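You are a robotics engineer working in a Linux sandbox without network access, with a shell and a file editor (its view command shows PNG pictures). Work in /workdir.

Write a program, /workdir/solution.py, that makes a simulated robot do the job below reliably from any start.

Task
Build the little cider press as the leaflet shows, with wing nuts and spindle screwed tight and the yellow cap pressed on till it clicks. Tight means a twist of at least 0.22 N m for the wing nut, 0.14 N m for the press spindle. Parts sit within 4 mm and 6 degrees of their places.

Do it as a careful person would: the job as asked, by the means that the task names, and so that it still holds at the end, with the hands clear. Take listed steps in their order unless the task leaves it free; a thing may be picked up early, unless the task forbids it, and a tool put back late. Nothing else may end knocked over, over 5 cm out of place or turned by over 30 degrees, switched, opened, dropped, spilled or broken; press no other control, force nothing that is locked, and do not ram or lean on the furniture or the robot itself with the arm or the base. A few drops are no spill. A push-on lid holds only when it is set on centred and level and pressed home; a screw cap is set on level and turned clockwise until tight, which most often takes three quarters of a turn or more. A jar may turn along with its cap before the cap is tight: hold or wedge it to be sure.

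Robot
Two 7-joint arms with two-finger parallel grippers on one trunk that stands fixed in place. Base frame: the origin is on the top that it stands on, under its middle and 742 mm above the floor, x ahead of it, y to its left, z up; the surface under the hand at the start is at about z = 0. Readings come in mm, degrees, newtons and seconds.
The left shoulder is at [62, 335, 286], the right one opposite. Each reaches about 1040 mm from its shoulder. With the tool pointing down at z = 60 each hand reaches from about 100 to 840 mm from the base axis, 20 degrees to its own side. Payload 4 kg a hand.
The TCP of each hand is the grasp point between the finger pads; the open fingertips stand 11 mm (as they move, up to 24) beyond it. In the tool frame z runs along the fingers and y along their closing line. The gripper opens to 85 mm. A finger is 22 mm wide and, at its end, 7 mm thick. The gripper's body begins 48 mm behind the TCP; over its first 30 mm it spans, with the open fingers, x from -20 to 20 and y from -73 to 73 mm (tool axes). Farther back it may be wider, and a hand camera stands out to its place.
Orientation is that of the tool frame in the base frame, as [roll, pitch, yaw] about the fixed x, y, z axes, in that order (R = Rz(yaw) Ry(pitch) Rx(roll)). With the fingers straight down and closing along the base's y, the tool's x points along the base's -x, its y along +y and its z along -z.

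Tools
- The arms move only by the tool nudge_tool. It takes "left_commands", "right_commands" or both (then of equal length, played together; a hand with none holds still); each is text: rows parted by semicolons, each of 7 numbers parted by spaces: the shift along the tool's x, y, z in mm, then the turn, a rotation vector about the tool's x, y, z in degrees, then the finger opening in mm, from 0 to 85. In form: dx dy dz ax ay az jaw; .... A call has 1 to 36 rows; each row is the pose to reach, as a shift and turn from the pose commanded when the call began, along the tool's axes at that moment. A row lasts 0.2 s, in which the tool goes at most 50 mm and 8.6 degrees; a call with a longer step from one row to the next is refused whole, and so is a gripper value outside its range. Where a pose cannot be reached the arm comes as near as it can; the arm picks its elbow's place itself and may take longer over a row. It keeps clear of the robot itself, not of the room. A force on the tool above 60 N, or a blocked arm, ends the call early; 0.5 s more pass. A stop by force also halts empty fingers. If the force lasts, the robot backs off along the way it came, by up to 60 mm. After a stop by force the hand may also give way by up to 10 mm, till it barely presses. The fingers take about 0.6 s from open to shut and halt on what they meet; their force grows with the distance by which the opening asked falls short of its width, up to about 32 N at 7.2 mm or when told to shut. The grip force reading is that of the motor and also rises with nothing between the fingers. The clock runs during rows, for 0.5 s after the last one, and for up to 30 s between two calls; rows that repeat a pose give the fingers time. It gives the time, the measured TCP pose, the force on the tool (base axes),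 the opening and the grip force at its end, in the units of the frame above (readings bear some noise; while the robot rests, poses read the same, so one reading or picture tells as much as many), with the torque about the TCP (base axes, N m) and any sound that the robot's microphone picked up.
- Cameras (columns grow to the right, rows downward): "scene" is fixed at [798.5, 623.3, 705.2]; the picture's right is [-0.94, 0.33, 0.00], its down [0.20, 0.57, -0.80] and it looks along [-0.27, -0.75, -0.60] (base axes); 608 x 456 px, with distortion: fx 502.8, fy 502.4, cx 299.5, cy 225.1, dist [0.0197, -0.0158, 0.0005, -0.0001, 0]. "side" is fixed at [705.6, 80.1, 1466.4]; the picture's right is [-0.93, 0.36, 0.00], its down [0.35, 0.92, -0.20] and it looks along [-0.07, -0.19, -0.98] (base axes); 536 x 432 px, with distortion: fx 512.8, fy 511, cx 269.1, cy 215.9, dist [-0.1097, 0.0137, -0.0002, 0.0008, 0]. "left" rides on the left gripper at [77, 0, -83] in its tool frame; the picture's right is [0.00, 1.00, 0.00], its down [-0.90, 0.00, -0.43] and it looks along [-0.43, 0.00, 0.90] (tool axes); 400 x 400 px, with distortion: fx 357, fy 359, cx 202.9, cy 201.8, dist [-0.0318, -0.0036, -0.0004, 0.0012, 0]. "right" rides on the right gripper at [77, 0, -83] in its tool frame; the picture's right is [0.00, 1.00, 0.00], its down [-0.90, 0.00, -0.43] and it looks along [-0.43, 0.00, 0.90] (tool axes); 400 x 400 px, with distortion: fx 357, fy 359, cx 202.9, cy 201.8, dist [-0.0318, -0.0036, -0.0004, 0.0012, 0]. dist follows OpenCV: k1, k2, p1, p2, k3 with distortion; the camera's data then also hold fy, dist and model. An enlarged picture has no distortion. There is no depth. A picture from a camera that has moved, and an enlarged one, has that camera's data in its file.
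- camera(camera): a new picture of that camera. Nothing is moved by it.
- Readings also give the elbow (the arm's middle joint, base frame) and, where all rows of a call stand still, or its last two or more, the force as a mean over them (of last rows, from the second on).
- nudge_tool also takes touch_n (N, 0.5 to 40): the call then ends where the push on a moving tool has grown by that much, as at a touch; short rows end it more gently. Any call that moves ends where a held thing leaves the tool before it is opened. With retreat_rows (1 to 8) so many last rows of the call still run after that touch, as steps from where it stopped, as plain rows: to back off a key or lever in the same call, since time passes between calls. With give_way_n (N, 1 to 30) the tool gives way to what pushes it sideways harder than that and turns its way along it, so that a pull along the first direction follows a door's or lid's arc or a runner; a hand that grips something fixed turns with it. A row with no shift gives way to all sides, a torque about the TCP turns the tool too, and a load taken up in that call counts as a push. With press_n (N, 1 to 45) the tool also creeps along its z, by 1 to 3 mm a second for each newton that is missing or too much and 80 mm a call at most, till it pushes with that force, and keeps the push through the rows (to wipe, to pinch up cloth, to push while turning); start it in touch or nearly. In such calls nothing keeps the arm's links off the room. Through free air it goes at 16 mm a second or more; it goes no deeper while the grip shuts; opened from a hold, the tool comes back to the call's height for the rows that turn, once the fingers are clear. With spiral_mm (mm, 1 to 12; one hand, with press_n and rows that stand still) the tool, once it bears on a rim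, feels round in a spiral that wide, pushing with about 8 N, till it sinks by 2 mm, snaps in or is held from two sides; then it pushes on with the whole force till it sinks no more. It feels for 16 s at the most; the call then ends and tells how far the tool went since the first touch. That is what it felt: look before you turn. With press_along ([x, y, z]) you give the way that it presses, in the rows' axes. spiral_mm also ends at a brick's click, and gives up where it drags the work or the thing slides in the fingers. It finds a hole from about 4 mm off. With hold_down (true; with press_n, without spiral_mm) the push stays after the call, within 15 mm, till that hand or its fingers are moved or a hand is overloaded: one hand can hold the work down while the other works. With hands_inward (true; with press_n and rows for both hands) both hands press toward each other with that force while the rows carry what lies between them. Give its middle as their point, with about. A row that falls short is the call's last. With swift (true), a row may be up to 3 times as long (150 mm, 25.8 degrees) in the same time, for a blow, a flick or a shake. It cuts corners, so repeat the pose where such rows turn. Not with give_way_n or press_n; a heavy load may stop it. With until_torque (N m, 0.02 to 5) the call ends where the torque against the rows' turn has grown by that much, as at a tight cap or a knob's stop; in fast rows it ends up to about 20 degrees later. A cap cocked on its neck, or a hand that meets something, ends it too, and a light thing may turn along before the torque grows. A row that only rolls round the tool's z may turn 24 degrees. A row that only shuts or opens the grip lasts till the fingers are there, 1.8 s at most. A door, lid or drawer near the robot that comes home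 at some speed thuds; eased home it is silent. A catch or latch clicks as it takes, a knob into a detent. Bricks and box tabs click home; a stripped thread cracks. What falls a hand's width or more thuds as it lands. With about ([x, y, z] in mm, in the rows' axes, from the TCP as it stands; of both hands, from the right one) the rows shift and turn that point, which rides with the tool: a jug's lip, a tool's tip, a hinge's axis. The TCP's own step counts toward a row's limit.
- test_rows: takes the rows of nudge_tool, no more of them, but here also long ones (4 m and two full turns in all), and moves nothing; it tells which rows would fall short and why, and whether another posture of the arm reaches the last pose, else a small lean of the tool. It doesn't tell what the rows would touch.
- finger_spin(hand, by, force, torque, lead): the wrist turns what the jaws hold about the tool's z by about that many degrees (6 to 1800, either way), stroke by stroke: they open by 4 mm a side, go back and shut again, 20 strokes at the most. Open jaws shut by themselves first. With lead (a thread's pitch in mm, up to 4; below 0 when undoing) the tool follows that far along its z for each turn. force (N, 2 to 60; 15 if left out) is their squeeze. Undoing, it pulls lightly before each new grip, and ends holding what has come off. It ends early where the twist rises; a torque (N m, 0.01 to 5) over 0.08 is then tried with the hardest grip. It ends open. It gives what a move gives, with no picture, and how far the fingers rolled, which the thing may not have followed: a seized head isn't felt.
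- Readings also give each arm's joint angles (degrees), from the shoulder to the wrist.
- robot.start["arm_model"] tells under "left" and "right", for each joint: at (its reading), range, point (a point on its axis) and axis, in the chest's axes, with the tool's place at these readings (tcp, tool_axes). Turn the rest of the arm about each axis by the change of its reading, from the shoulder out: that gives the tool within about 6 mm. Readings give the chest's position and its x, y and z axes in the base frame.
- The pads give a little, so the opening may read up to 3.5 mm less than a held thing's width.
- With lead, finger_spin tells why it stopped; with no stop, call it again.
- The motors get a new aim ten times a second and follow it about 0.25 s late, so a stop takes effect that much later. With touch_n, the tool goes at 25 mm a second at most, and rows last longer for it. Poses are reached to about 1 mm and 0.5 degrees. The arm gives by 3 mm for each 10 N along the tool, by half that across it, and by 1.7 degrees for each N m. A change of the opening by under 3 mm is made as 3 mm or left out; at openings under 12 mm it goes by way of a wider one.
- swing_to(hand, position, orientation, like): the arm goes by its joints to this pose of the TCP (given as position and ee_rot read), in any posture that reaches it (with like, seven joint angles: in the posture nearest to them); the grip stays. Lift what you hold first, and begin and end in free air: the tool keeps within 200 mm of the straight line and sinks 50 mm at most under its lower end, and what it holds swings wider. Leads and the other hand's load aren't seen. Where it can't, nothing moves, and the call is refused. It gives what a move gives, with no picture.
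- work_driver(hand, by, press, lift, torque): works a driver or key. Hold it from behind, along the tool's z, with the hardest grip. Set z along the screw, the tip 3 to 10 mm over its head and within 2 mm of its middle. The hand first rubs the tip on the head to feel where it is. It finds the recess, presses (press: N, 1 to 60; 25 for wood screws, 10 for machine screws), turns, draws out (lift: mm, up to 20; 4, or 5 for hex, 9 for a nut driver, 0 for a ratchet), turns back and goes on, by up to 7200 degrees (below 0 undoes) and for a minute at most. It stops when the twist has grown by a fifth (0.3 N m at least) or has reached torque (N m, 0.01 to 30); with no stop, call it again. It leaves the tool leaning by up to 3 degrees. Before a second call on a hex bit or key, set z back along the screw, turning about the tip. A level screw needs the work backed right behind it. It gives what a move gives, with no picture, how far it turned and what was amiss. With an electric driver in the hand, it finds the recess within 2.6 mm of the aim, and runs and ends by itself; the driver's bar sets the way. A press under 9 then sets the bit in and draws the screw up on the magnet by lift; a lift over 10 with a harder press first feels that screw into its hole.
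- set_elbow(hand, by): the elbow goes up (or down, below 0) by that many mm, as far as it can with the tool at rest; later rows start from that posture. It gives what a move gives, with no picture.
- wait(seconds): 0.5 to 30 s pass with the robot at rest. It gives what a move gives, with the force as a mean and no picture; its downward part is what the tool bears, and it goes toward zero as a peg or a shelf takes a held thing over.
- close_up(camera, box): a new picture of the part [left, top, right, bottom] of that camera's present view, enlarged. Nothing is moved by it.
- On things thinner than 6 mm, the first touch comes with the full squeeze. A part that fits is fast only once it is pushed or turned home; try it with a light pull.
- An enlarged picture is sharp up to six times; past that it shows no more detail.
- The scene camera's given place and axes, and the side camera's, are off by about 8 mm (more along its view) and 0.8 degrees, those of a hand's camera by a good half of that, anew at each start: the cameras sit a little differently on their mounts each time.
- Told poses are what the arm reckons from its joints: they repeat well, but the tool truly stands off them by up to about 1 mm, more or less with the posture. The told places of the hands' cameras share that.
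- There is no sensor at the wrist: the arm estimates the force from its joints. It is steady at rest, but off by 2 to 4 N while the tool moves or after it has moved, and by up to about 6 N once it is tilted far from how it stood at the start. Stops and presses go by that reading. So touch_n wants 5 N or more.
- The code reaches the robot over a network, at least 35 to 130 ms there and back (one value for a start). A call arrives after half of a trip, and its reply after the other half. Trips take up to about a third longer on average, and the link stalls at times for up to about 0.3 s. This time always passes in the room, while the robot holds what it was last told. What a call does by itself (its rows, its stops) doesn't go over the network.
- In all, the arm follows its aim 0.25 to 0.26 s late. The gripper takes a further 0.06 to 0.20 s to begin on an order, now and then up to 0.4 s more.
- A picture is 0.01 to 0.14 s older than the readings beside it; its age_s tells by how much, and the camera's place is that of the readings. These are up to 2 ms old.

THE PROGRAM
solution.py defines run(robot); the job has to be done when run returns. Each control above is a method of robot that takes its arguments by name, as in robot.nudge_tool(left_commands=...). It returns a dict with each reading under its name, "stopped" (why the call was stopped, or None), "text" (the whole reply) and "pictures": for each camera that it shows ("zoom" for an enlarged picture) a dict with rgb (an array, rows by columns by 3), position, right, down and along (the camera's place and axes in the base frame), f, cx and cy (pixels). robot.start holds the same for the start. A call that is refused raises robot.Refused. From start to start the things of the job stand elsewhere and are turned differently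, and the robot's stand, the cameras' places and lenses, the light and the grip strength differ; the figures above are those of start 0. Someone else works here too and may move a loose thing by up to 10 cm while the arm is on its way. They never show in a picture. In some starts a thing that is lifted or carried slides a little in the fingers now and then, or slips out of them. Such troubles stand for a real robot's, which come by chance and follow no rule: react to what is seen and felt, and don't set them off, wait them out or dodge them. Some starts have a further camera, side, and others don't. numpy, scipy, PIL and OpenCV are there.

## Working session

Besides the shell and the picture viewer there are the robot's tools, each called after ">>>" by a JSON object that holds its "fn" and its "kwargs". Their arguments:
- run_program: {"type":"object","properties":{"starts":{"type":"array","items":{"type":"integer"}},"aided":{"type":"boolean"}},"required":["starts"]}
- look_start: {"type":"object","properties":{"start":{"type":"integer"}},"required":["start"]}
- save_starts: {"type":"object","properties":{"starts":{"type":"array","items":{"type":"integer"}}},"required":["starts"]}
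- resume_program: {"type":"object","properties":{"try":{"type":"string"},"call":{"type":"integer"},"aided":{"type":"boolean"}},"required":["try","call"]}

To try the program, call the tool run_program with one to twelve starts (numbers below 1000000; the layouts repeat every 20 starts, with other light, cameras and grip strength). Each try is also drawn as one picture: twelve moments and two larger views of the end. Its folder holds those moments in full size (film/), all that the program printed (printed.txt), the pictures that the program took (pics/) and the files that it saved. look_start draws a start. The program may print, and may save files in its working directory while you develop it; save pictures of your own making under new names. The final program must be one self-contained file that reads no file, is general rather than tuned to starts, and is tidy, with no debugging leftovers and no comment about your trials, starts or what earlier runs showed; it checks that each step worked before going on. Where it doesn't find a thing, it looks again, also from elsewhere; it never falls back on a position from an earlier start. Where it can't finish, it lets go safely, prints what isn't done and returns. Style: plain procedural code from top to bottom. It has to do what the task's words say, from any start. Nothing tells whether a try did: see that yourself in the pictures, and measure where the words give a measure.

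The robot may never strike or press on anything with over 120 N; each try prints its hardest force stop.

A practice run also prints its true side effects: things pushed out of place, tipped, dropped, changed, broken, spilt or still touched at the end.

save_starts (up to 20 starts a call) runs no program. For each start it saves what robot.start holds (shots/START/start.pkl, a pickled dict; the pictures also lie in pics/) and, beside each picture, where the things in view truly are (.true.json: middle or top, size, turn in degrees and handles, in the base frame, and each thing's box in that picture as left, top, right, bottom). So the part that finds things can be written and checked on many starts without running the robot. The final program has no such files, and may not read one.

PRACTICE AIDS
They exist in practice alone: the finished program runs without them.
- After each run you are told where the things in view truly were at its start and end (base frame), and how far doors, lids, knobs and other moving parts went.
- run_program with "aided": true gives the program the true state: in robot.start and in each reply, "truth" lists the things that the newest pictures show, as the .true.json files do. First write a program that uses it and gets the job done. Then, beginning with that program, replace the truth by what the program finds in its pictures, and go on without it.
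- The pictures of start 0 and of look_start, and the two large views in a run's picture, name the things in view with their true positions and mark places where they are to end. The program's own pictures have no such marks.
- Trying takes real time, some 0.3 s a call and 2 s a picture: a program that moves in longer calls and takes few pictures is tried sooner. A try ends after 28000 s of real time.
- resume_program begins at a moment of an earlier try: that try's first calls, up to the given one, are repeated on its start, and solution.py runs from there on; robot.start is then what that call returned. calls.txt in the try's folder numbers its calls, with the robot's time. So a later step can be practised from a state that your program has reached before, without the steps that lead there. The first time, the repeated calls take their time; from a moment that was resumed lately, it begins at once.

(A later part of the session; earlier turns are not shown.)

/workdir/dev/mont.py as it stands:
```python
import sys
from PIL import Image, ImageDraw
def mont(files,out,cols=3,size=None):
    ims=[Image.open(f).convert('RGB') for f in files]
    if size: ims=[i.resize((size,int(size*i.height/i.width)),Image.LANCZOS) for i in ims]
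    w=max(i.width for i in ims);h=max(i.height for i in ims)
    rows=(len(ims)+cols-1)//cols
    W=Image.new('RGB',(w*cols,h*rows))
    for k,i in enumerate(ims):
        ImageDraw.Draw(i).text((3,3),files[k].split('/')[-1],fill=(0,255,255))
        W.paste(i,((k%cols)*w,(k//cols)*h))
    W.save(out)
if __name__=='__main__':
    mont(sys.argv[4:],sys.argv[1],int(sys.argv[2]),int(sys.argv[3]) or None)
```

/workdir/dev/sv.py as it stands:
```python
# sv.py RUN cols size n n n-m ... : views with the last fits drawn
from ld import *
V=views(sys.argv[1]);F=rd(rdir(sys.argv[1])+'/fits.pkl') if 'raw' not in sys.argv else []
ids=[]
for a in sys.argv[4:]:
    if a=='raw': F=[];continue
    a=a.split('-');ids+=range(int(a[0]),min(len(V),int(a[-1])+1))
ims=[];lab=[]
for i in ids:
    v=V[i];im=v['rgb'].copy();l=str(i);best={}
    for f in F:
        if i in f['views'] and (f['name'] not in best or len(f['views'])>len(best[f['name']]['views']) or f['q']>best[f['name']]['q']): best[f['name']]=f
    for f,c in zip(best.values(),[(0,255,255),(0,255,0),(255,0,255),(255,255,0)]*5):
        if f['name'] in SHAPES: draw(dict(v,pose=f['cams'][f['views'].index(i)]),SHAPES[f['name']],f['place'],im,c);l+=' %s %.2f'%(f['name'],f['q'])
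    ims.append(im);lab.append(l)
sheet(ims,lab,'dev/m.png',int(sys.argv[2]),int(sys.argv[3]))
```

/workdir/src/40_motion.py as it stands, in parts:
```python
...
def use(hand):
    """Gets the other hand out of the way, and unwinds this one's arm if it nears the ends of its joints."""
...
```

View /workdir/dev/m.png

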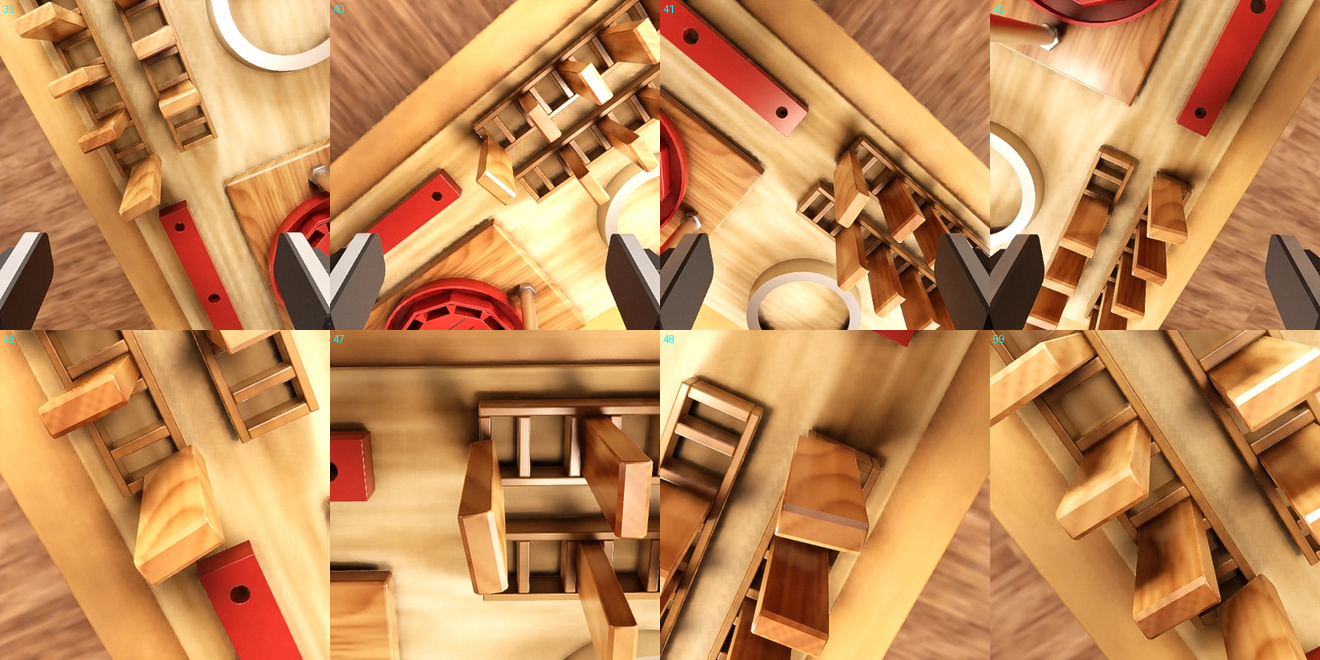

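```bash
cd /workdir && sed -n 29,36p runs/022_start0/log.txt | cut -c1-230; echo; grep -v "pin_down .* None\|spot .*\]  *\(cpu.*\)\?$" runs/022_start1/log.txt | sed -n 14,75p | cut -c1-200
```

```text
 146  260.0 ===== stave real 364
 158  277.2 spot stave v[39, 40, 41, 42] 0.29[272, 178, 65, 0] 0.24[269, 97, 65, 0] 0.18[313, 165, 65, 0] 0.17[181, 266, 64, 0] 
 167  294.3 pin_down stave None v[43, 44, 45] best 0.21 raw 0.35 
 167  294.3 spot stave v[39, 40, 41, 42] 0.35[196, 164, 86, 7] 0.25[317, 285, 37, 81] 0.21[227, 161, 63, 3] 0.21[278, 17, 31, 84] 0.19[314, 170, 75, 1] cpu 20
 176  330.9 pin_down stave None v[46, 47, 48] best 0.34 raw 0.34 
 185  349.0 pin_down stave None v[49, 50, 51] best 0.00 raw 0.06 
 194  366.2 pin_down stave None v[52, 53, 54] best 0.00 raw 0.13 
 194  366.2 search stave [179. 145. 108.] missing 1 cpu 34

 288  594.1 search plate [  0. 150.   0.] missing 1 cpu 19
 311  651.4 search plate [-200.  150.    0.] missing 1 cpu 16
 324  677.3 search plate [   0. -230.    0.] missing 1 cpu 18
 339  726.4 search plate [-200. -230.    0.] missing 1 cpu 14
 389  846.3 search plate [200. -40.   0.] missing 1 cpu 27
 428  933.0 search plate [200. 150.   0.] missing 1 cpu 24
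 442  960.9 search plate [-400.  -40.    0.] missing 1 cpu 15
 456 1000.0 search plate [ 200. -230.    0.] missing 1 cpu 16
 479 1073.6 search plate [-400.  150.    0.] missing 1 cpu 19
 501 1128.6 search plate [-400. -230.    0.] missing 1 cpu 18
 551 1240.2 search plate [400. -40.   0.] missing 1 cpu 29
 590 1325.2 search plate [400. 150.   0.] missing 1 cpu 25
 602 1345.4 search plate [ 400. -230.    0.] missing 1 cpu 18
 602 1345.4 ## GAVE UP plate the plate could not be mounted
 602 1345.4 ===== block real 1933
 602 1345.4 plan block 2 goals left w40/64 grip [  0.    0.   56.6 180.    0.  180. ] tool [ 395.4  220.7   68.6  -91.3    0.  -180. ] joints [-36.2, 15.1, -17.7, 84.4, 4.6, 81.3, -4.1] 
 606 1373.4 inspect left block [395.4 221.   12.   90.    0.    0. ] d [ 0.3 -0.  -0.   0.   0.   1.3] v[186] q0.84 0.84 0.13 
 610 1377.8 inspect left block [395.3 220.3  12.   90.    0.    0. ] d [-0.7  0.1 -0.   0.  -0.  -0. ] v[187] q0.85 0.86 0.33 
 613 1382.6 FORCED DROP block [423.  52. 118.] None
 613 1382.6 ## Trying again: forced drop.
 613 1382.6 ===== block real 1968
 634 1419.3 pin_down block ([-261, -42, 40, 0], array([413.7, 116.4,  12. , -89.6,   0. ,   0. ])) v[192, 193, 194] best 0.86 raw 0.86 cpu 7
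 634 1419.3 search block [-196.  -32.  118.] missing 0 cpu 11
 634 1419.3 plan block 2 goals left w40/64 grip [  0.    0.   56.6   0.    0.  180. ] tool [413.7 116.4  68.6 -89.6   0.  180. ] joints [-13.0, 44.2, -68.7, 102.0, 38.6, 65.1, 79.2] 
 637 1430.8 inspect left block [413.9 116.6  12.  -89.6  -0.   -0. ] d [-0.1  0.2 -0.  -0.  -0.   0.1] v[195] q0.83 0.83 0.16 
 641 1435.0 inspect left block [414.  116.7  12.  -89.6  -0.   -0. ] d [-0.1  0.  -0.   0.  -0.  -0. ] v[196] q0.86 0.86 0.30 
 646 1442.5 measure_hold left block w 40.0 d [ 0.6  0.3  0.3  0.1 -1.  -0. ] free [ 1.3  0.3 -0.5  0.1 -1.2 -0. ] v[197] q0.88 0.89 0.89 0.89 0.89 0.89 
 649 1448.2 let_go block in press frame [-0.1  0.3 73.   0.3 -0.1  0.1]
 658 1465.8 locate left block None v[198, 199] q0.24 0.23 0.20 
 667 1480.0 locate left block None v[200, 201, 202] q0.16 0.16 0.16 
 667 1480.0 ## Trying again: the block is not home.
 667 1480.0 ===== block real 2093
 690 1550.3 pin_down block ([-5, -1, 86, 0], array([ 455. , -140.2,   58.7,   90. ,    0. ,    0. ])) v[207, 208, 209] best 0.83 raw 0.83 cpu 8
 690 1550.3 search block [  0.   0. 100.] missing 0 cpu 95
 690 1550.3 plan block 2 goals left w40/64 grip [  0.    0.   56.6 180.    0.  180. ] tool [ 455.  -140.2  115.2  -90.     0.  -180. ] joints [-44.3, 16.2, -28.9, 84.3, 7.9, 81.4, -6.9] 
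 695 1569.6 inspect left block [ 456.5 -140.    58.7   90.     0.    -0. ] d [ 0.2 -1.5 -0.  -0.   0.   0. ] v[210] q0.91 0.91 0.22 
 699 1573.8 inspect left block [ 456.7 -139.9   58.7   89.8    0.    -0. ] d [ 0.1 -0.2 -0.  -0.   0.  -0.2] v[211] q0.88 0.88 0.30 
 704 1578.7 measure_hold left block w 40.0 d [ 0.3  0.3 -0.2  0.1 -0.7 -0.1] free [ 0.5  0.3 -0.4  0.1 -0.8 -0.1] v[212] q0.88 0.88 0.88 0.84 0.88 0.88 
 706 1583.3 let_go block in press frame [  -0.2    0.1   69.  -180.     0.6    0.1]
 715 1600.8 locate left block [ 0.2 -0.7 -9.2 -0.8 -0.6 -0.3] v[213, 214] q0.64 0.61 0.47 
 724 1615.2 locate left block [  0.1  -0.7 -10.6  -0.7  -0.4  -0.2] v[215, 216, 217] q0.65 0.57 0.38 
 724 1615.2 ## Trying again: the block is not home.
 724 1615.2 ===== block real 2448
 748 1689.0 pin_down block ([1, -1, 86, 0], array([ 454.3, -145.4,   58.2,   89.9,    0. ,    0. ])) v[222, 223, 224] best 0.86 raw 0.86 cpu 8
 748 1689.0 search block [  0.   0. 100.] missing 0 cpu 85
 748 1689.0 plan block 2 goals right w40/64 grip [  0.    0.   56.6   0.    0.  180. ] tool [ 454.3 -145.4  114.8   89.9    0.   180. ] joints [9.6, 25.4, -19.3, 94.1, 2.9, 64.1, 111.9] 
 751 1701.3 inspect right block [ 454.4 -145.7   58.2   89.7   -0.     0. ] d [-0.3 -0.1 -0.   0.  -0.  -0.1] v[225] q0.81 0.81 0.28 
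 755 1705.5 inspect right block [ 454.5 -145.7   58.2   89.8    0.     0. ] d [-0.  -0.  -0.   0.   0.   0.1] v[226] q0.83 0.83 0.30 
 760 1710.4 measure_hold right block w 40.0 d [ 0.5  0.   0.4 -0.3 -0.5  0. ] free [ 1.1 -0.1 -0.4 -0.5 -0.7  0.1] v[227] q0.75 0.75 0.75 0.75 0.75 0.75 
 762 1715.0 let_go block in press frame [ -0.   -0.1  68.8 179.9  -0.6   0.4]
 771 1731.5 locate right block [ 0.4 -0.3 -7.5 -0.1 -0.3 -0.6] v[228, 229] q0.51 0.47 0.43 
 780 1745.7 locate right block [ 0.4 -0.4 -9.2 -0.1 -0.2 -0.6] v[230, 231, 232] q0.60 0.55 0.49 
 780 1745.7 ## Trying again: the block is not home.
 780 1745.7 ===== block real 2725
 801 1806.6 pin_down block ([1, -1, 87, 0], array([ 454.1, -145.4,   59. ,   90. ,    0. ,    0. ])) v[237, 238, 239] best 0.85 raw 0.85 cpu 6
 801 1806.6 search block [  1.  -2. 100.] missing 0 cpu 89
 801 1806.6 plan block 2 goals right w68/84 grip [  0.    0.   50.8 -90.    0.  180. ] tool [ 454.1 -145.4  109.8   -0.     0.   180. ] joints [2.7, 27.4, -30.2, 93.4, 8.8, 65.0, 106.6] 
 805 1819.4 inspect right block [ 454.1 -145.6   59.    90.     0.     0. ] d [-0.2  0.  -0.   0.   0.  -0. ] v[240] q0.83 0.83 0.18 
 809 1823.6 inspect right block [ 454.6 -145.2   59.    89.6    0.     0. ] d [ 0.4 -0.5 -0.   0.  -0.  -0.4] v[241] q0.83 0.82 0.18 
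 814 1828.5 measure_hold right block w 68.0 d [ 0.4  0.2 -0.4  0.4 -0.3 -0.2] free [ 1.4  0.2 -1.6  0.5 -0.6 -0.1] v[242] q0.86 0.91 0.92 0.85 0.92 0.91 
 816 1833.0 let_go block in press frame [   0.3   -0.3   68.6 -180.     0.2   -0.1]
 825 1850.5 locate right block None v[243, 244] q0.19 0.20 0.21 
```

```bash
cd /workdir && f(){ grep -v "pin_down .* None\|spot .*\]  *\(cpu.*\)\?$\|search .*missing 1\|send roll\|send tighten" $1; }; f runs/022_start5/log.txt | awk '$1>=120' | grep -v "spot nut" | cut -c1-190 | head -120
```

```text
 121  224.5 inspect left plate [ 561.1  266.1   12.  -139.7    0.    -0. ] d [ 0.6  0.2  0.  -0.   0.  -0. ] v[33] q0.75 0.75 0.28 
 125  228.4 inspect left plate [ 561.   266.1   12.  -139.7    0.    -0.1] d [ 0.1 -0.1  0.  -0.   0.  -0. ] v[34] q0.72 0.72 0.16 
 128  234.5 FORCED DROP plate [432.  71. 188.] thud
 128  234.5 ## Trying again: forced drop.
 128  234.5 ===== plate real 322
 149  285.1 pin_down plate ([-22, -6, 89, 0], array([ 442.7,   91. ,   60.1, -159.7,    0. ,    0. ])) v[39, 40, 41] best 0.78 raw 0.78 
 149  285.1 search plate [ -1.   0. 188.] missing 0 cpu 21
 149  285.1 plan plate 12 goals left w16/44 grip [  0.    0.   60.3 150.    0.  180. ] tool [442.7  91.  120.5  -9.7   0.  180. ] joints [-8.2, 41.6, -66.2, 90.3, 33.1, 73.6, 85.5] 
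 153  294.8 inspect left plate [ 442.7   90.9   60.1 -159.7   -0.    -0. ] d [-0.   0.1  0.  -0.  -0.  -0. ] v[42] q0.78 0.78 0.08 
 157  298.7 inspect left plate [ 442.7   90.8   60.1 -159.7   -0.    -0. ] d [-0.   0.1  0.  -0.  -0.   0. ] v[43] q0.72 0.72 0.14 
 162  306.6 measure_hold left plate w 16.0 d [-0.4 -0.1 -0.5 -0.2  0.4  0. ] free [-1.5 -0.1  0.1 -0.2  1.2  0. ] v[44] q0.73 0.76 0.74 0.76 0.72 0.43 
 164  313.1   send feel<insert left 23 [ 431.    70.   120.3  -75.4    0.  -179.9] e [ 0.7  0.1 -4.4 -0.   0.   0.3] F [ 0.8  0.2 -0.2] T [-0.06  0.3   0.12] w 16.0 stopped in row 23 (left h
 164  313.1 let_go plate in press frame [  0.5   0.5  59.4 -90.3  -0.2  -0.4]
 173  330.2 locate left plate [-0.3  0.4  2.9 -0.4  0.2 -0. ] v[45, 46] q0.83 0.83 0.84 
 182  343.6 locate left plate [-0.2  0.3  2.6 -0.2  0.1  0. ] v[47, 48, 49] q0.81 0.81 0.81 
 182  343.6 ## MOUNTED plate
 182  343.6 ===== block real 454
 182  343.6 plan block 2 goals left w40/64 grip [ -0.   -0.   56.6   0.    0.  180. ] tool [646.7 372.3  68.6  44.9   0.  180. ] joints [-7.5, 44.4, -68.6, 86.2, 31.6, 77.5, 88.5] 
 186  352.8 inspect left block [646.6 371.4  12.   44.9  -0.    0. ] d [-0.7 -0.6 -0.   0.  -0.  -0.1] v[50] q0.89 0.88 0.18 
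 190  356.8 inspect left block [646.5 371.2  12.   44.9  -0.    0. ] d [-0.2 -0.  -0.   0.  -0.   0.1] v[51] q0.85 0.85 0.32 
 193  362.1 FORCED DROP block [542. 227. 151.] None
 193  362.1 ## Trying again: forced drop.
 193  362.1 ===== block real 477
 214  396.8 pin_down block ([-236, -39, 40, 0], array([570.7, 266. ,  12. ,  45.1,   0. ,   0. ])) v[56, 57, 58] best 0.91 raw 0.91 cpu 7
 214  396.8 search block [-189.  -32.  151.] missing 0 cpu 11
 214  396.8 plan block 2 goals left w40/64 grip [  0.    0.   56.6   0.    0.  180. ] tool [570.7 266.   68.6  45.1   0.  180. ] joints [18.9, 36.7, 16.6, 83.0, -4.8, 63.9, -110.5] 
 217  408.4 inspect left block [570.7 265.7  12.   45.   -0.   -0. ] d [-0.2 -0.2 -0.  -0.  -0.  -0.1] v[59] q0.84 0.84 0.24 
 221  412.3 inspect left block [570.6 265.7  12.   45.1  -0.    0. ] d [-0.1  0.1 -0.   0.   0.   0.1] v[60] q0.82 0.82 0.22 
 226  419.6 measure_hold left block w 40.0 d [ 0.2 -0.2 -0.2 -0.1 -0.5  0.1] free [ 0.6 -0.1 -0.4  0.1 -0.9  0.3] v[61] q0.87 0.92 0.93 0.86 0.87 0.93 
 228  424.3   send feel<insert left 13 [431.4  71.4 128.3  44.8   0.  180. ] e [ 0.2  0.1 -2.6 -0.  -0.   0.1] F [ 0.  -0.9  0.9] T [-0.01  0.15  0.07] w 40.0 stopped in row 13 (left hand): 
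 228  424.3 let_go block in press frame [   0.2    0.3   71.6 -180.    -0.5    0.1]
 237  439.8 locate left block [ 0.9 -0.2  0.5 -0.1 -0.2  0.2] v[62, 63] q0.80 0.80 0.80 
 237  439.8 ## MOUNTED block
 237  439.8 ===== beam real 584
 237  439.8 plan beam 2 goals left w34/60 grip [  0.    0.   26.2 180.    0.  180. ] tool [544.2 -41.8  38.2  44.9   0.  180. ] joints [-1.6, 36.0, -52.5, 85.1, 18.8, 74.5, 99.3] 
 241  449.4 inspect left beam [ 544.   -42.    12.  -135.1   -0.    -0. ] d [ 0.3  0.  -0.  -0.  -0.  -0.1] v[64] q1.12 1.12 0.34 
 245  453.9 inspect left beam [ 544.3  -42.2   12.  -135.    -0.    -0. ] d [-0.1  0.4 -0.  -0.  -0.   0.1] v[65] q0.96 0.96 0.43 
 248  458.9 FORCED DROP beam [450.  52. 232.] thud
 248  458.9 ## Trying again: forced drop.
 248  458.9 ===== beam real 610
 269  494.0 pin_down beam ([20, 146, 22, 0], array([519.7, -46.6,  12. ,  47.4,   0. ,   0. ])) v[70, 71, 72] best 1.02 raw 1.02 
 269  494.0 search beam [ -0.  27. 232.] missing 0 cpu 4
 269  494.0 plan beam 2 goals left w34/60 grip [  0.   -0.   26.2 180.    0.  180. ] tool [ 519.7  -46.6   38.2 -132.6    0.   180. ] joints [50.3, 44.4, 23.6, 61.8, -10.8, 78.3, -105.4] 
 273  504.0 inspect left beam [519.6 -46.5  12.   47.4  -0.   -0. ] d [ 0.1  0.2 -0.  -0.  -0.  -0.1] v[73] q0.97 0.97 0.41 
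 277  507.8 inspect left beam [519.4 -46.9  12.   47.3  -0.   -0. ] d [-0.5 -0.2 -0.   0.  -0.  -0. ] v[74] q0.99 0.98 0.55 
 283  518.4 measure_hold left beam w 34.0 d [-0.1 -0.1 -0.2 -0.   0.3 -0. ] free [ 0.2 -0.1 -0.4 -0.1  0.6 -0. ] v[75] q0.80 0.82 0.80 0.80 0.78 0.78 
 285  522.1   send feel<insert left 11 [431.1  70.5 196.   44.9  -0.1 179.7] e [-0.   0.8 -2.8 -0.2  0.1  0. ] F [ 1.9 -0.3  2.1] T [-0.06  0.31  0.04] w 34.0   [40.6, 25.4, 8.4, 95.4, -4.1,
 285  522.1 let_go beam in press frame [ -0.    0.8 169.8  -0.   -0.2   0.3]
 286  524.1   send set_jaw<let_go left 2 [430.9  70.6 196.   44.9  -0.1 179.8] e [-0.1  0.6 -2.8 -0.1  0.1  0. ] F [ 1.7 -0.7 -0.6] T [-0.04  0.26  0.15] w 43.6   [40.7, 25.4, 8.4, 95.4, -4.
 294  539.2 locate left beam [ 0.2  0.3 -0.3  0.2  0.  -0.1] v[76, 77] q0.86 0.86 0.86 
 294  539.2 ## MOUNTED beam
 294  539.2 ===== nut real 706
 294  539.2 plan nut 12 goals left w20/44 grip [  0.    0.   26.7 180.    0.  180. ] tool [ 731.4  159.5   38.7  -94.6    0.  -180. ] joints [19.0, 23.1, -18.5, 70.2, -1.9, 91.8, 114.0] 
 297  544.2 inspect left nut [731.3 159.8  12.   56.9  -0.   -0. ] d [  0.3   0.1   0.   -0.    0.  -28.6] v[78] q0.29 0.53 0.14 
 297  544.2 ## Trying again: the nut has shifted.
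 297  544.2 ===== nut real 711
 297  544.2 plan nut 12 goals left w20/44 grip [  0.    0.   26.7   0.    0.  180. ] tool [731.3 159.8  38.7  56.9  -0.  180. ] joints [14.4, 65.0, 0.8, 34.6, -0.8, 80.2, 80.8] 
 301  551.4 inspect left nut [731.4 159.   12.   45.9  -0.   -0. ] d [ -0.6  -0.5   0.   -0.    0.  -10.9] v[79] q0.51 0.74 0.17 
 301  551.4 ## Trying again: the nut has shifted.
 301  551.4 ===== nut real 717
 301  551.4 plan nut 12 goals left w20/44 grip [  0.   -0.   26.7   0.    0.  180. ] tool [731.4 159.   38.7  45.9  -0.  180. ] joints [19.3, 65.8, 20.6, 34.0, -19.0, 82.4, -64.9] 
 304  554.0 inspect left nut [731.4 158.8  12.   45.4  -0.   -0. ] d [-0.1 -0.2  0.  -0.  -0.  -0.5] v[80] q0.81 0.81 0.20 
 308  558.8 inspect left nut [731.  158.8  12.   44.2  -0.   -0. ] d [-0.3  0.4  0.   0.   0.  -1.3] v[81] q0.72 0.74 0.06 
 311  565.6 FORCED DROP nut [569. 150. 232.] thud
 311  565.6 ## Trying again: forced drop.
 311  565.6 ===== nut real 733
 334  603.9 pin_down nut ([-168, 54, 23, 0], array([588.6, 151.7,  12. , 145.4,   0. ,   0. ])) v[86, 87, 88] best 0.77 raw 0.77 cpu 5
 334  603.9 search nut [-154.   41.  232.] missing 0 cpu 8
 334  603.9 plan nut 12 goals left w43/60 grip [ -0.   -4.7  33.5 -90.   16.  180. ] tool [591.2 155.5  45.5  55.4  16.  180. ] joints [1.8, 46.1, -28.8, 72.8, 15.7, 67.9, 104.7] 
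 338  619.4 inspect left nut [587.9 150.7  12.  145.3   0.    0. ] d [-0.   1.1  0.   0.   0.  -0.1] v[89] q0.76 0.75 0.13 
 342  622.8 inspect left nut [587.9 150.4  12.  145.6   0.    0. ] d [-0.2  0.3  0.   0.   0.   0.3] v[90] q0.74 0.08 0.07 
 348  633.1 measure_hold left nut w 43.6 d [-0.2 -0.1  0.1  0.2  0.3 -0.2] free [-1.6 -0.1  1.9  0.2  0.7 -0.2] v[91] q0.68 0.68 0.69 0.70 0.68 0.69 
 350  635.9   send feel<insert left 7 [ 506.7  143.8  232.5 -104.8   16.3 -179.9] e [ -4.1   0.1 -11.2   0.   -0.2  -0.2] F [-1.1 -0.3  0.7] T [ 0.18 -0.12  0.  ] w 43.6 stopped in row 6 (le
 350  635.9 let_go nut in press frame [-108.8   -0.5  198.9  120.2    0.1    0.6]
 356  645.7 locate left nut [ 0.2 -0.1 10.3 -0.   0.3  0.4] v[92] q0.78 0.78 0.78 0.78 0.78 0.40 0.10 
 425  775.3 tighten ('left', 0.1) True 
 430  782.8 locate left nut [  0.2  -0.1   1.2   0.2   0.4 159.6] v[93] q0.74 0.74 0.72 0.71 0.75 0.75 0.44 
 430  782.8 ## MOUNTED nut
 430  782.8 ===== nut real 1106
 430  782.8 plan nut 12 goals left w20/44 grip [ -5.3   0.   29.    0.  -16.  180. ] tool [779.4 211.7  41.   10.4 -16.  180. ] joints [17.5, 25.6, -7.0, 80.2, 3.1, 74.2, -62.0] 
 433  787.2 inspect left nut [784.5 212.3  12.   44.5  -0.   -0. ] d [-0.2 -0.3 -0.  -0.  -0.  34.1] v[94] q0.39 0.75 0.02 
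 433  787.2 ## Trying again: the nut has shifted.
 433  787.2 ===== nut real 1111
 433  787.2 plan nut 12 goals left w20/44 grip [ -2.7  -0.   28.1   0.   -8.  180. ] tool [782.6 210.5  40.1  44.5  -8.  180. ] joints [8.9, 55.6, -8.3, 58.1, 16.6, 52.9, -31.9] 
 436  791.0 inspect left nut [784.5 212.3  12.   45.6  -0.   -0. ] d [-0.1 -0.  -0.  -0.  -0.   1.1] v[95] q0.83 0.83 0.09 
 437  791.8   send fetch<mount left 1 [781.4 208.9  71.1  45.8  -8.1 180. ] e [ 2.4  0.1 -2.5  0.   0.1 -0.2] F [ 0.4 -0.2  1.1] T [-0.15  0.12 -0.01] w 43.9   [12.1, 70.7, -1.1, 28.0, 8.1, 
 438  793.7   send feel<fetch left 7 [ 781.1  209.5   37.2   45.7   -7.9 -179.8] e [-2.1 -0.5  2.6  0.2 -0.1 -0.1] F [-0.5 -0.9 -0.3] T [ 0.01 -0.01  0.16] w 43.9   [12.1, 72.6, -1.0, 29.9, 
 440  794.8 inspect left nut [784.5 211.9  12.   45.7  -0.   -0. ] d [-0.2 -0.3  0.  -0.   0.   0.1] v[96] q0.75 0.75 -0.00 
 443  801.4 FORCED DROP nut [409.  22. 232.] thud
 443  801.4 ## Trying again: forced drop.
 443  801.4 ===== nut real 1128
 464  866.3 pin_down nut ([-17, 40, 85, 0], array([471.6,  54.6,  73.8, -90.4,   0. ,   0. ])) v[101, 102, 103] best 0.75 raw 0.75 cpu 8
 464  866.3 search nut [ 51.  19. 232.] missing 0 cpu 1002
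 464  866.3 plan nut 12 goals None cpu 6
 464  866.3 plan nut 650 goals None cpu 19
 469  908.9 drag nut True trail [506.1   34.56  95.46] 
 469  908.9 ## Trying again: the nut lies where the fingers cannot get at it.
 469  908.9 ===== nut real 2957
 491  973.0 pin_down nut ([-17, 40, 84, 0], array([471.6,  54.7,  73.1,  89.6,   0. ,   0. ])) v[108, 109, 110] best 0.74 raw 0.74 cpu 6
 491  973.0 search nut [-27.  79.  95.] missing 0 cpu 808
 491  973.0 plan nut 12 goals None cpu 6
 491  973.0 plan nut 650 goals None cpu 19
 494 1013.8   send feel<drag left 12 [475.9  48.5 111.8 -59.9  18.1 179.9] e [-0.7 -0.5 -2.  -0.1 -0.1 -0.1] F [ 1.5 -0.3 -0.5] T [-0.14  0.22  0.18] w 0.0 stopped in row 12 (left hand): tou
 496 1017.0 drag nut True trail [506.39  34.65  94.74] 
 496 1017.0 ## Trying again: the nut lies where the fingers cannot get at it.
 496 1017.0 ===== nut real 4597
 605 1315.5 pin_down nut ([-24, 62, 64, 90], array([482. ,  49.7,  63.7,  63.5,   0.4,  89.9])) v[141, 142, 143] best 0.51 raw 0.51 cpu 7
 605 1315.5 search nut [  0. -40.   0.] missing 0 cpu 904
 605 1315.5 plan nut 12 goals right w43/60 grip [ -0.   16.4  32.7  90.   56.  180. ] tool [ 511.3   35.2   80.2  153.2  -33.9 -179.5] joints [1.1, 14.8, 32.2, 86.0, -7.9, 81.6, 9.0] 
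 610 1336.0 inspect right nut None d None v[144] q0.38 0.39 -0.02 
 610 1336.0 ## Trying again: the nut is not where it was seen.
 610 1336.0 ===== nut real 9939
 732 1673.2 pin_down nut ([-24, 62, 64, 90], array([481.9,  49.7,  64.4,  63.6,  -2.6,  90.2])) v[178, 179, 180] best 0.51 raw 0.51 cpu 7
 732 1673.2 search nut [  0. -40.   0.] missing 0 cpu 937
 732 1673.2 plan nut 12 goals right w43/60 grip [   0.2   17.3   29.6  -90.   -48.  -180. ] tool [ 508.2   36.    81.6  -24.    42.2 -176.5] joints [-0.6, 14.6, 29.8, 85.9, -7.4, 81.3, 8.6] 
 736 1691.2 inspect right nut None d None v[181] q0.12 -0.08 -0.02 
 736 1691.2 ## Trying again: the nut is not where it was seen.
 736 1691.2 ===== nut real 14270
 770 1783.0 pin_down nut ([-24, 62, 64, 90], array([481.8,  49.7,  63.9,  63.7,  -2.2,  90.3])) v[189, 190, 191] best 0.53 raw 0.53 cpu 6
 770 1783.0 search nut [-24.  62.  64.] missing 0 cpu 928
```

```bash
cd /workdir && f(){ grep -v "pin_down .* None\|spot \|search .*missing 1\|send roll\|send tighten\|=====" $1; }; echo S1; f runs/022_start1/log.txt | awk '$1>=1334' | cut -c1-180 | head -50; echo S4;  f runs/022_start4/log.txt | awk '$1>=120' | grep "##\|FORCED\|pin_down\|drag\|plan.*None\|Error" | cut -c1-180 | head -40; tail -3 runs/022_start4/log.txt | cut -c1-200; ls runs/022_start4
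```

```text
S1
1334 3009.6 locate right block [-0.  -0.3 -8.5 -0.1 -0.1  0.2] v[380, 381, 382] q0.61 0.57 0.49 
1334 3009.6 ## Trying again: the block is not home.
1334 3009.6 ## GAVE UP block the block could not be mounted
1334 3009.6 plan beam 2 goals right w34/60 grip [  0.    0.   26.2   0.    0.  180. ] tool [ 614.1 -144.8   38.2   90.     0.   180. ] joints [-20.5, 59.1, -94.8, 87.3, 49.7, 92.5,
1337 3014.6 inspect right beam [ 614.1 -145.9   12.    90.     0.     0. ] d [-1.1  0.1 -0.   0.   0.  -0. ] v[383] q1.10 1.10 0.36 
1341 3018.6 inspect right beam [ 614.  -145.8   12.    89.9    0.     0. ] d [ 0.1  0.1 -0.   0.  -0.  -0. ] v[384] q0.88 0.88 0.13 
1344 3022.7 FORCED DROP beam [ 560. -145.  107.] None
1344 3022.7 ## Trying again: forced drop.
1365 3058.3 pin_down beam ([2, 157, 22, 0], array([ 612.9, -146.4,   12. ,   90.2,    0. ,    0. ])) v[389, 390, 391] best 1.04 raw 1.04 
1365 3058.3 search beam [  1. 105. 107.] missing 0 cpu 4
1365 3058.3 plan beam 2 goals right w34/60 grip [  0.    0.   26.2 180.    0.  180. ] tool [ 612.9 -146.4   38.2  -89.8    0.   180. ] joints [-8.4, 64.5, -82.9, 61.7, 58.2, 95.0, 
1369 3068.9 inspect right beam [ 613.4 -146.    12.    90.1   -0.    -0. ] d [ 0.4 -0.5 -0.  -0.  -0.  -0.1] v[392] q1.06 1.06 0.34 
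1373 3072.9 inspect right beam [ 613.5 -146.6   12.    90.2   -0.    -0. ] d [-0.6 -0.1 -0.  -0.  -0.   0. ] v[393] q0.95 0.95 0.55 
1375 3075.9   send lift<fetch right 1 [ 613.3 -145.8   63.4  -89.9    0.2 -179.9] e [-0.2  0.1 -0.2  0.1 -0.2  0. ] F [ 2.7  0.5 -0.3] T [-0.1   0.42  0.1 ] w 0.0 EXC  
1375 3075.9 ## Trying again: the beam slipped out of the fingers.
1396 3111.1 pin_down beam ([0, 162, 22, 0], array([ 617.1, -145. ,   12. ,   90. ,    0. ,    0. ])) v[398, 399, 400] best 1.06 raw 1.06 
1396 3111.1 search beam [  1. 158.  47.] missing 0 cpu 3
1396 3111.1 plan beam 2 goals right w34/60 grip [-40.    0.   26.2   0.    0.  180. ] tool [ 617.1 -185.    38.2   90.     0.  -180. ] joints [5.1, 45.1, -28.9, 63.4, 25.4, 79.8, -
1400 3120.9 inspect right beam [ 617.  -145.4   12.    90.    -0.     0. ] d [-0.4  0.1 -0.   0.  -0.  -0. ] v[401] q1.08 1.08 0.43 
1404 3125.0 inspect right beam [ 617.5 -144.8   12.    90.    -0.     0. ] d [ 0.6 -0.5 -0.   0.  -0.   0. ] v[402] q0.86 0.86 0.06 
1409 3131.4 measure_hold right beam w 34.1 d [-0.   0.1 -0.3  0.   0.   0.1] free [-0.2  0.2  0.   0.1  0.   0.1] v[403] q0.72 0.72 0.72 0.72 0.72 0.54 
1411 3135.7   send feel<insert right 11 [ 454.4 -185.5  196.7   90.    -0.2  180. ] e [ 0.1  0.2 -2.7 -0.   0.3  0. ] F [ 3.  -1.7 -2.5] T [0.27 0.35 0.12] w 34.1 stopped in row 11
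1411 3135.7 let_go beam in press frame [  -0.3    0.2  169.9 -179.9   -0.2   -0. ]
1420 3152.6 locate right beam [-0.   0.1 -1.4  0.3 -0.1  0. ] v[404, 405] q0.84 0.84 0.83 
1420 3152.6 ## MOUNTED beam
1420 3152.6 plan nut 12 goals left w20/44 grip [  0.    0.   26.7 180.    0.  180. ] tool [605.4 130.2  38.7 -58.8   0.  180. ] joints [-46.6, 16.6, -31.9, 84.3, 8.6, 81.3, -7.9] 
1424 3162.0 inspect left nut [605.1 130.9  12.   89.9   0.   -0. ] d [  0.8  -0.1   0.   -0.    0.  -31.3] v[406] q0.27 0.71 0.13 
1424 3162.0 ## Trying again: the nut has shifted.
1424 3162.0 plan nut 12 goals left w20/44 grip [ -0.   -0.   26.7 180.    0.  180. ] tool [ 605.1  130.9   38.7  -90.1   -0.  -180. ] joints [0.1, 54.5, -42.0, 72.1, 36.5, 66.1, 14
1427 3165.5 inspect left nut [605.5 130.9  12.   90.9  -0.   -0. ] d [-0.  -0.4  0.  -0.  -0.   1. ] v[407] q0.75 0.75 0.00 
1431 3169.7 inspect left nut [605.3 131.5  12.   90.8  -0.   -0. ] d [ 0.6  0.1  0.  -0.  -0.  -0.1] v[408] q0.81 0.82 0.01 
1434 3173.5 FORCED DROP nut [586. 110. 119.] None
1434 3173.5 ## Trying again: forced drop.
1820 4301.1 swing [-24.0, 13.5, -1.5, 72.9, 0.5, 93.5, 0.3]
1876 4478.5 swing [-24.2, 13.5, -1.4, 72.9, 0.1, 93.5, 0.5]
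1975 4761.0 plan nut 12 goals left w20/44 grip [  0.    0.   26.7 180.    0.  180. ] tool [605.4 205.4  38.7 -54.9   0.  180. ] joints [-15.1, 14.0, 10.7, 85.2, -2.7, 81.1, 3.6] 
1979 4777.7 inspect left nut None d None v[581] q0.31 0.27 0.16 
1979 4777.7 ## Trying again: the nut is not where it was seen.
2018 4878.3 search nut [-350.  150.   23.] missing 2 cpu 180
2057 4983.4 pin_down nut ([-350, 150, 24, 5], array([606.1, 205.4,  13.3, -88.3,  -0. ,   4.8])) v[605, 606, 607] best 0.51 raw 0.51 cpu 6
2262 5593.4 swing [-23.7, 13.6, -1.0, 72.8, 0.2, 93.6, 0.5]
2402 6036.6 swing [-23.8, 13.4, -1.1, 73.0, 0.3, 93.4, 0.4]
2493 6278.2 plan nut 12 goals left w20/44 grip [  0.    0.1  27.6   0.    0.  180. ] tool [ 603.9  205.4   40.9  -88.3   -0.  -175.2] joints [-50.1, 17.6, -37.4, 84.2, 10.8, 81.9, 
2497 6318.2 inspect left nut [606.3 205.4  13.3 -89.   -0.    4.8] d [ 0.1  0.1 -0.  -0.  -0.1 -0.7] v[745] q0.58 0.57 0.09 
2501 6322.4 inspect left nut [606.4 205.3  13.3 -89.2  -0.    4.8] d [ 0.   0.2 -0.  -0.  -0.  -0.2] v[746] q0.61 0.61 0.05 
2506 6329.9 measure_hold left nut w 20.0 d [-1.   0.8  0.9  1.3 -0.4 -5.1] free [-1.   0.8  0.9  1.3 -0.4 -5.1] v[747] q0.29 0.72 0.63 0.71 0.63 0.51 
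2509 6332.4 measure_hold left nut w 20.0 d [ 0.  -0.1 -0.  -0.   0.  -0.2] free [ 0.1 -0.1 -0.1 -0.1  0.1 -0.2] v[748] q0.75 0.74 0.64 0.73 0.74 0.73 
2511 6335.2   send feel<insert left 6 [ 455.   -37.   228.7  -54.9    0.1 -178.8] e [  0.5  -0.3 -12.4  -0.    0.2  -0.1] F [0.1 1.4 0.8] T [-0.18  0.13  0.25] w 19.6 stopped in ro
2511 6335.2 let_go nut in press frame [-107.5    0.3  201.4   29.9   -0.2   -0. ]
2517 6349.0 locate right nut [  0.1   0.5  10.1   0.5  -0.5 175.9] v[749] q0.81 0.81 0.80 0.80 0.79 0.45 0.15 
S4
 128  237.7 FORCED DROP plate [539. 232. 217.] thud
 128  237.7 ## Trying again: forced drop.
 149  273.7 pin_down plate ([-204, -40, 41, 0], array([547.1, 244.1,  12. , 156. ,   0. ,   0. ])) v[39, 40, 41] best 0.81 raw 0.81 
 173  319.8 ## MOUNTED plate
 183  335.9 FORCED DROP block [481. 139. 250.] thud
 183  335.9 ## Trying again: forced drop.
 264  546.2 pin_down block ([-297, 0, 40, 180], array([ 641. ,  281.2,   68. , -142. ,   -0.4,  180. ])) v[73, 74, 75] best 0.90 raw 0.90 cpu 7
 264  546.2 plan block 2 goals None 
 275  577.6 ## Trying again: the block needs another grip.
 306  638.5 pin_down block ([-303, -32, 46, 90], array([ 615.7,  281. ,   46.1,  -57.5,   89.9, -132.8])) v[82, 83, 84] best 0.71 raw 0.71 cpu 7
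 306  638.5 plan block 2 goals None 
 315  659.7 ## Trying again: the block needs another grip.
 340  705.7 pin_down block ([-300, -31, 40, 0], array([621.7, 305.3,  12. ,  75.2,   0. ,   0. ])) v[91, 92, 93] best 0.84 raw 0.84 cpu 7
 344  721.7 ## Trying again: the block is not where it was seen.
 365  756.4 pin_down block ([-212, -1, 40, 0], array([580.6, 221.7,  12. ,  74.1,   0. ,   0. ])) v[99, 100, 101] best 0.85 raw 0.85 cpu 8
 389  801.1 ## MOUNTED block
 400  820.8 FORCED DROP beam [470.  34. 231.] None
 400  820.8 ## Trying again: forced drop.
 421  856.4 pin_down beam ([1, 147, 22, 0], array([535.1, -33.3,  12. ,  44.7,   0. ,   0. ])) v[113, 114, 115] best 0.99 raw 0.99 
 444  891.6 ## MOUNTED beam
 447  897.2 ## Trying again: the nut is not where it was seen.
 486  996.7 pin_down nut ([-350, 151, 25, 8], array([783.6, 213.1,  14.1,  49.2,   2.3,   7.4])) v[132, 133, 134] best 0.56 raw 0.56 cpu 7
 495 1013.4 ## Trying again: the nut was not gripped.
 513 1043.9 pin_down nut ([-275, 151, 23, 0], array([732. , 159.4,  12. ,  45.2,   0. ,   0. ])) v[140, 141, 142] best 0.74 raw 0.74 cpu 8
 524 1069.5 FORCED DROP nut [632. 153. 146.] thud
 524 1069.5 ## Trying again: forced drop.
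 545 1107.0 pin_down nut ([-223, 106, 23, 0], array([664.4, 154. ,  12. ,   7.5,   0. ,   0. ])) v[149, 150, 151] best 0.73 raw 0.73 cpu 7
 555 1129.0 ## Trying again: the nut was not gripped.
 576 1164.4 pin_down nut ([-223, 106, 23, 0], array([664.3, 154.1,  12. ,   7.5,   0. ,   0. ])) v[158, 159, 160] best 0.74 raw 0.74 cpu 7
 670 1355.5 ## MOUNTED nut
 673 1360.5 ## Trying again: the nut has shifted.
 683 1376.5 FORCED DROP nut [463.  49. 233.] thud
 683 1376.5 ## Trying again: forced drop.
 788 1676.2 pin_down nut ([-128, 153, 22, 91], array([629.5,  42.5,  22.2, 174.6, -21. ,  91.3])) v[199, 200, 201] best 0.48 raw 0.48 cpu 6
 788 1676.2 plan nut 12 goals None 
 788 1676.2 plan nut 642 goals None 
 792 1699.3   send feel<drag left 12 [627.2  50.3  54.5   0.1   0.1 179.9] e [ 0.1  0.6 -7.  -0.1 -0.1 -0.1] F [-2.1  0.1  0.8] T [ 0.02 -0.09  0.13] w 0.0 stopped in row 12 (left 
 794 1702.7 drag nut True trail [627.1   10.87  31.36] 
 794 1702.7 ## Trying again: the nut lies where the fingers cannot get at it.
 794 1702.7 ===== nut real 7678
 806 1722.5 spot nut v[202, 203, 204, 205]  
 806 1722.5 spot nut v[202, 203, 204, 205] 0.58[-129, 153, 19, 91] 0.30[-187, 163, 55, 77] cpu 871
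fits.pkl
log.txt
pics
printed.txt
solution.py
state_117.pkl
state_128.pkl
state_173.pkl
state_183.pkl
state_282.pkl
state_319.pkl
state_344.pkl
state_389.pkl
state_400.pkl
state_444.pkl
state_447.pkl
state_495.pkl
state_524.pkl
state_555.pkl
state_670.pkl
state_673.pkl
state_683.pkl
state_794.pkl
views.pkl
```

```bash
cd /workdir
timeout 200 python3 dev/sv.py 22_0 4 330 1106 1107 1602 1603 1770 1771 774 47
```

```text
(no output)
```

View /workdir/dev/m.png

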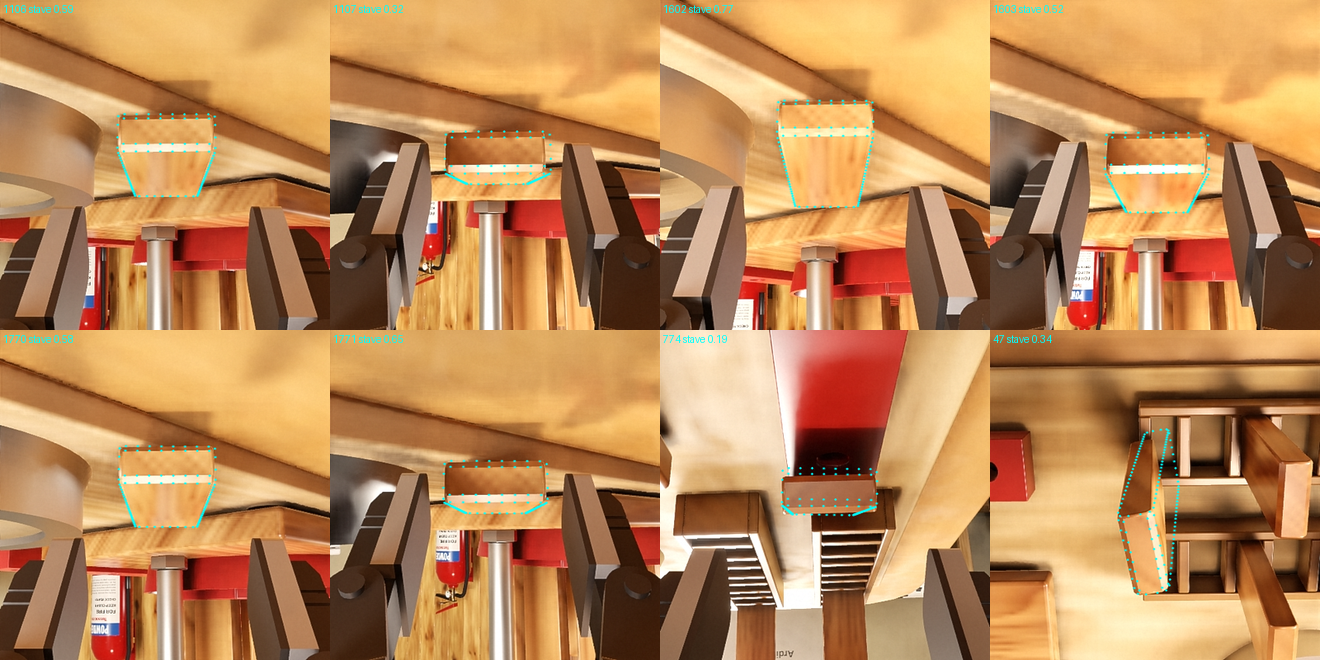

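```bash
cd /workdir && grep "spot \|search" runs/022_start1/log.txt | awk '$1>127 && $1<345' | cut -c1-170 | head -14; grep "spot \|search" runs/022_start2/log.txt | awk '$1>184 && $1<330' | cut -c1-170 | head -8; grep "spot nut\|pin_down nut" runs/022_start1/log.txt | head -14 | cut -c1-170;  grep "spot nut" runs/022_start[0245]/log.txt | awk '$2<130 || $1~/:[0-9]+$/' | head -8 | cut -c1-170; python3 dev/mont.py dev/m.png 2 640 $(ls runs/022_start1/film/* | tail -4 | head -1) $(ls runs/022_start2/film/* | tail -4 | head -1); ls runs/022_start1/film
```

```text
 139  262.7 spot plate v[35, 36, 37, 38]  cpu 4
 139  262.7 spot plate v[35, 36, 37, 38] 0.28[2, -8, 71, 138] 0.26[-10, 26, 75, 137] 0.23[-12, 6, 78, 156] cpu 14
 166  327.8 search plate [-63. -14. 252.] missing 1 cpu 24
 178  346.3 spot plate v[48, 49, 50, 51]  cpu 4
 178  346.3 spot plate v[48, 49, 50, 51] 0.31[5, -8, 76, 157] 0.21[0, -29, 83, 136] 0.19[-7, 24, 71, 143] cpu 14
 205  411.4 search plate [  0. -40.   0.] missing 1 cpu 25
 219  438.9 spot plate v[61, 62, 63, 64]  cpu 4
 219  438.9 spot plate v[61, 62, 63, 64] 0.20[-323, -60, 87, 104] 0.19[-324, -65, 67, 105] 0.16[-337, -50, 73, 101] cpu 16
 246  505.0 search plate [-200.  -40.    0.] missing 1 cpu 25
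 261  534.5 spot plate v[74, 75, 76, 77]  
 261  534.5 spot plate v[74, 75, 76, 77] 0.38[-4, 22, 78, 147] 0.26[5, 47, 80, 169] 0.25[19, 25, 71, 142] cpu 11
 288  594.1 search plate [  0. 150.   0.] missing 1 cpu 19
 302  621.5 spot plate v[87, 88, 89, 90]  cpu 3
 302  621.5 spot plate v[87, 88, 89, 90] 0.15[-286, 274, 24, 144] cpu 11
 198  374.0 spot block v[49, 50, 51, 52]  cpu 3
 198  374.0 spot block v[49, 50, 51, 52] 0.26[-109, -123, 40, 93] cpu 126
 208  420.5 search block [-56.  -8. 249.] missing 1 cpu 135
 220  442.7 spot block v[56, 57, 58, 59]  
 220  442.7 spot block v[56, 57, 58, 59] 0.17[-106, -122, 41, 97] 0.15[100, 41, 164, 87] cpu 128
 239  510.6 search block [  0. -40.   0.] missing 1 cpu 144
 253  542.3 spot block v[66, 67, 68, 69]  
 253  542.3 spot block v[66, 67, 68, 69] 0.19[-108, -121, 41, 94] cpu 132
  88  135.0 spot nut v[17, 18, 19, 20, 21, 22, 23, 24] 0.42[-350, 150, 23, 0] 0.28[-275, 149, 23, 0] cpu 5
  99  186.4 spot nut v[25, 26, 27] 0.29[-275, 150, 23, 0] 0.20[-350, 150, 23, 0] 
1446 3191.2 spot nut v[409, 410, 411, 412] 0.24[-276, 149, 23, 0] cpu 3
1455 3208.7 pin_down nut None v[413, 414, 415] best 0.38 raw 0.38 cpu 6
1455 3208.7 spot nut v[409, 410, 411, 412] 0.30[-276, 149, 22, 5] 0.28[-130, 91, 30, 70] 0.19[-126, 10, 50, 61] 0.18[-127, 35, 33, 66] cpu 163
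1464 3252.7 pin_down nut None v[416, 417, 418] best 0.41 raw 0.41 cpu 6
1473 3273.8 pin_down nut None v[419, 420, 421] best 0.00 raw 0.16 cpu 5
1484 3296.9 pin_down nut None v[422, 423, 424] best -0.00 raw 0.07 cpu 5
1496 3319.4 spot nut v[425, 426, 427, 428] 0.29[-276, 149, 23, 0] 
1505 3336.7 pin_down nut None v[429, 430, 431] best 0.42 raw 0.42 cpu 5
1505 3336.7 spot nut v[425, 426, 427, 428] 0.33[-276, 149, 22, 1] 0.23[-130, 91, 30, 65] 0.19[-126, 28, 38, 59] 0.18[-127, 64, 34, 60] cpu 149
1514 3380.9 pin_down nut None v[432, 433, 434] best 0.42 raw 0.42 cpu 6
1523 3402.4 pin_down nut None v[435, 436, 437] best 0.00 raw 0.17 cpu 6
1533 3425.7 pin_down nut None v[438, 439, 440] best 0.00 raw 0.11 cpu 7
runs/022_start0/log.txt:  88  129.3 spot nut v[17, 18, 19, 20, 21, 22, 23, 24] 0.30[-349, 151, 23, 0] 0.30[-274, 151, 23, 0] cpu 4
runs/022_start0/log.txt:  99  180.3 spot nut v[25, 26, 27] 0.29[-274, 151, 23, 0] 0.26[-349, 151, 23, 0] 
runs/022_start2/log.txt:  88  135.1 spot nut v[17, 18, 19, 20, 21, 22, 23, 24] 0.17[-275, 150, 23, 0] 0.16[-350, 150, 23, 0] cpu 4
runs/022_start2/log.txt:  99  186.6 spot nut v[25, 26, 27] 0.32[-275, 150, 23, 0] 0.25[-350, 150, 23, 0] 
runs/022_start4/log.txt:  88  131.9 spot nut v[17, 18, 19, 20, 21, 22, 23, 24] 0.29[-350, 150, 23, 0] 0.26[-275, 150, 23, 0] 0.16[355, 262, 23, 0] cpu 5
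runs/022_start4/log.txt:  99  181.2 spot nut v[25, 26, 27] 0.28[-350, 150, 23, 0] 0.17[-275, 150, 23, 0] 
runs/022_start5/log.txt:  88  128.8 spot nut v[17, 18, 19, 20, 21, 22, 23, 24] 0.28[-350, 149, 23, 0] 0.25[-276, 149, 23, 0] cpu 5
runs/022_start5/log.txt:  99  177.7 spot nut v[25, 26, 27] 0.21[-350, 149, 23, 0] 0.20[-275, 149, 23, 0] 
00_0s.png
01_70s.png
02_262s.png
03_550s.png
04_1091s.png
05_1538s.png
06_2414s.png
07_3295s.png
08_4057s.png
09_4748s.png
10_5835s.png
11_6576s.png
```

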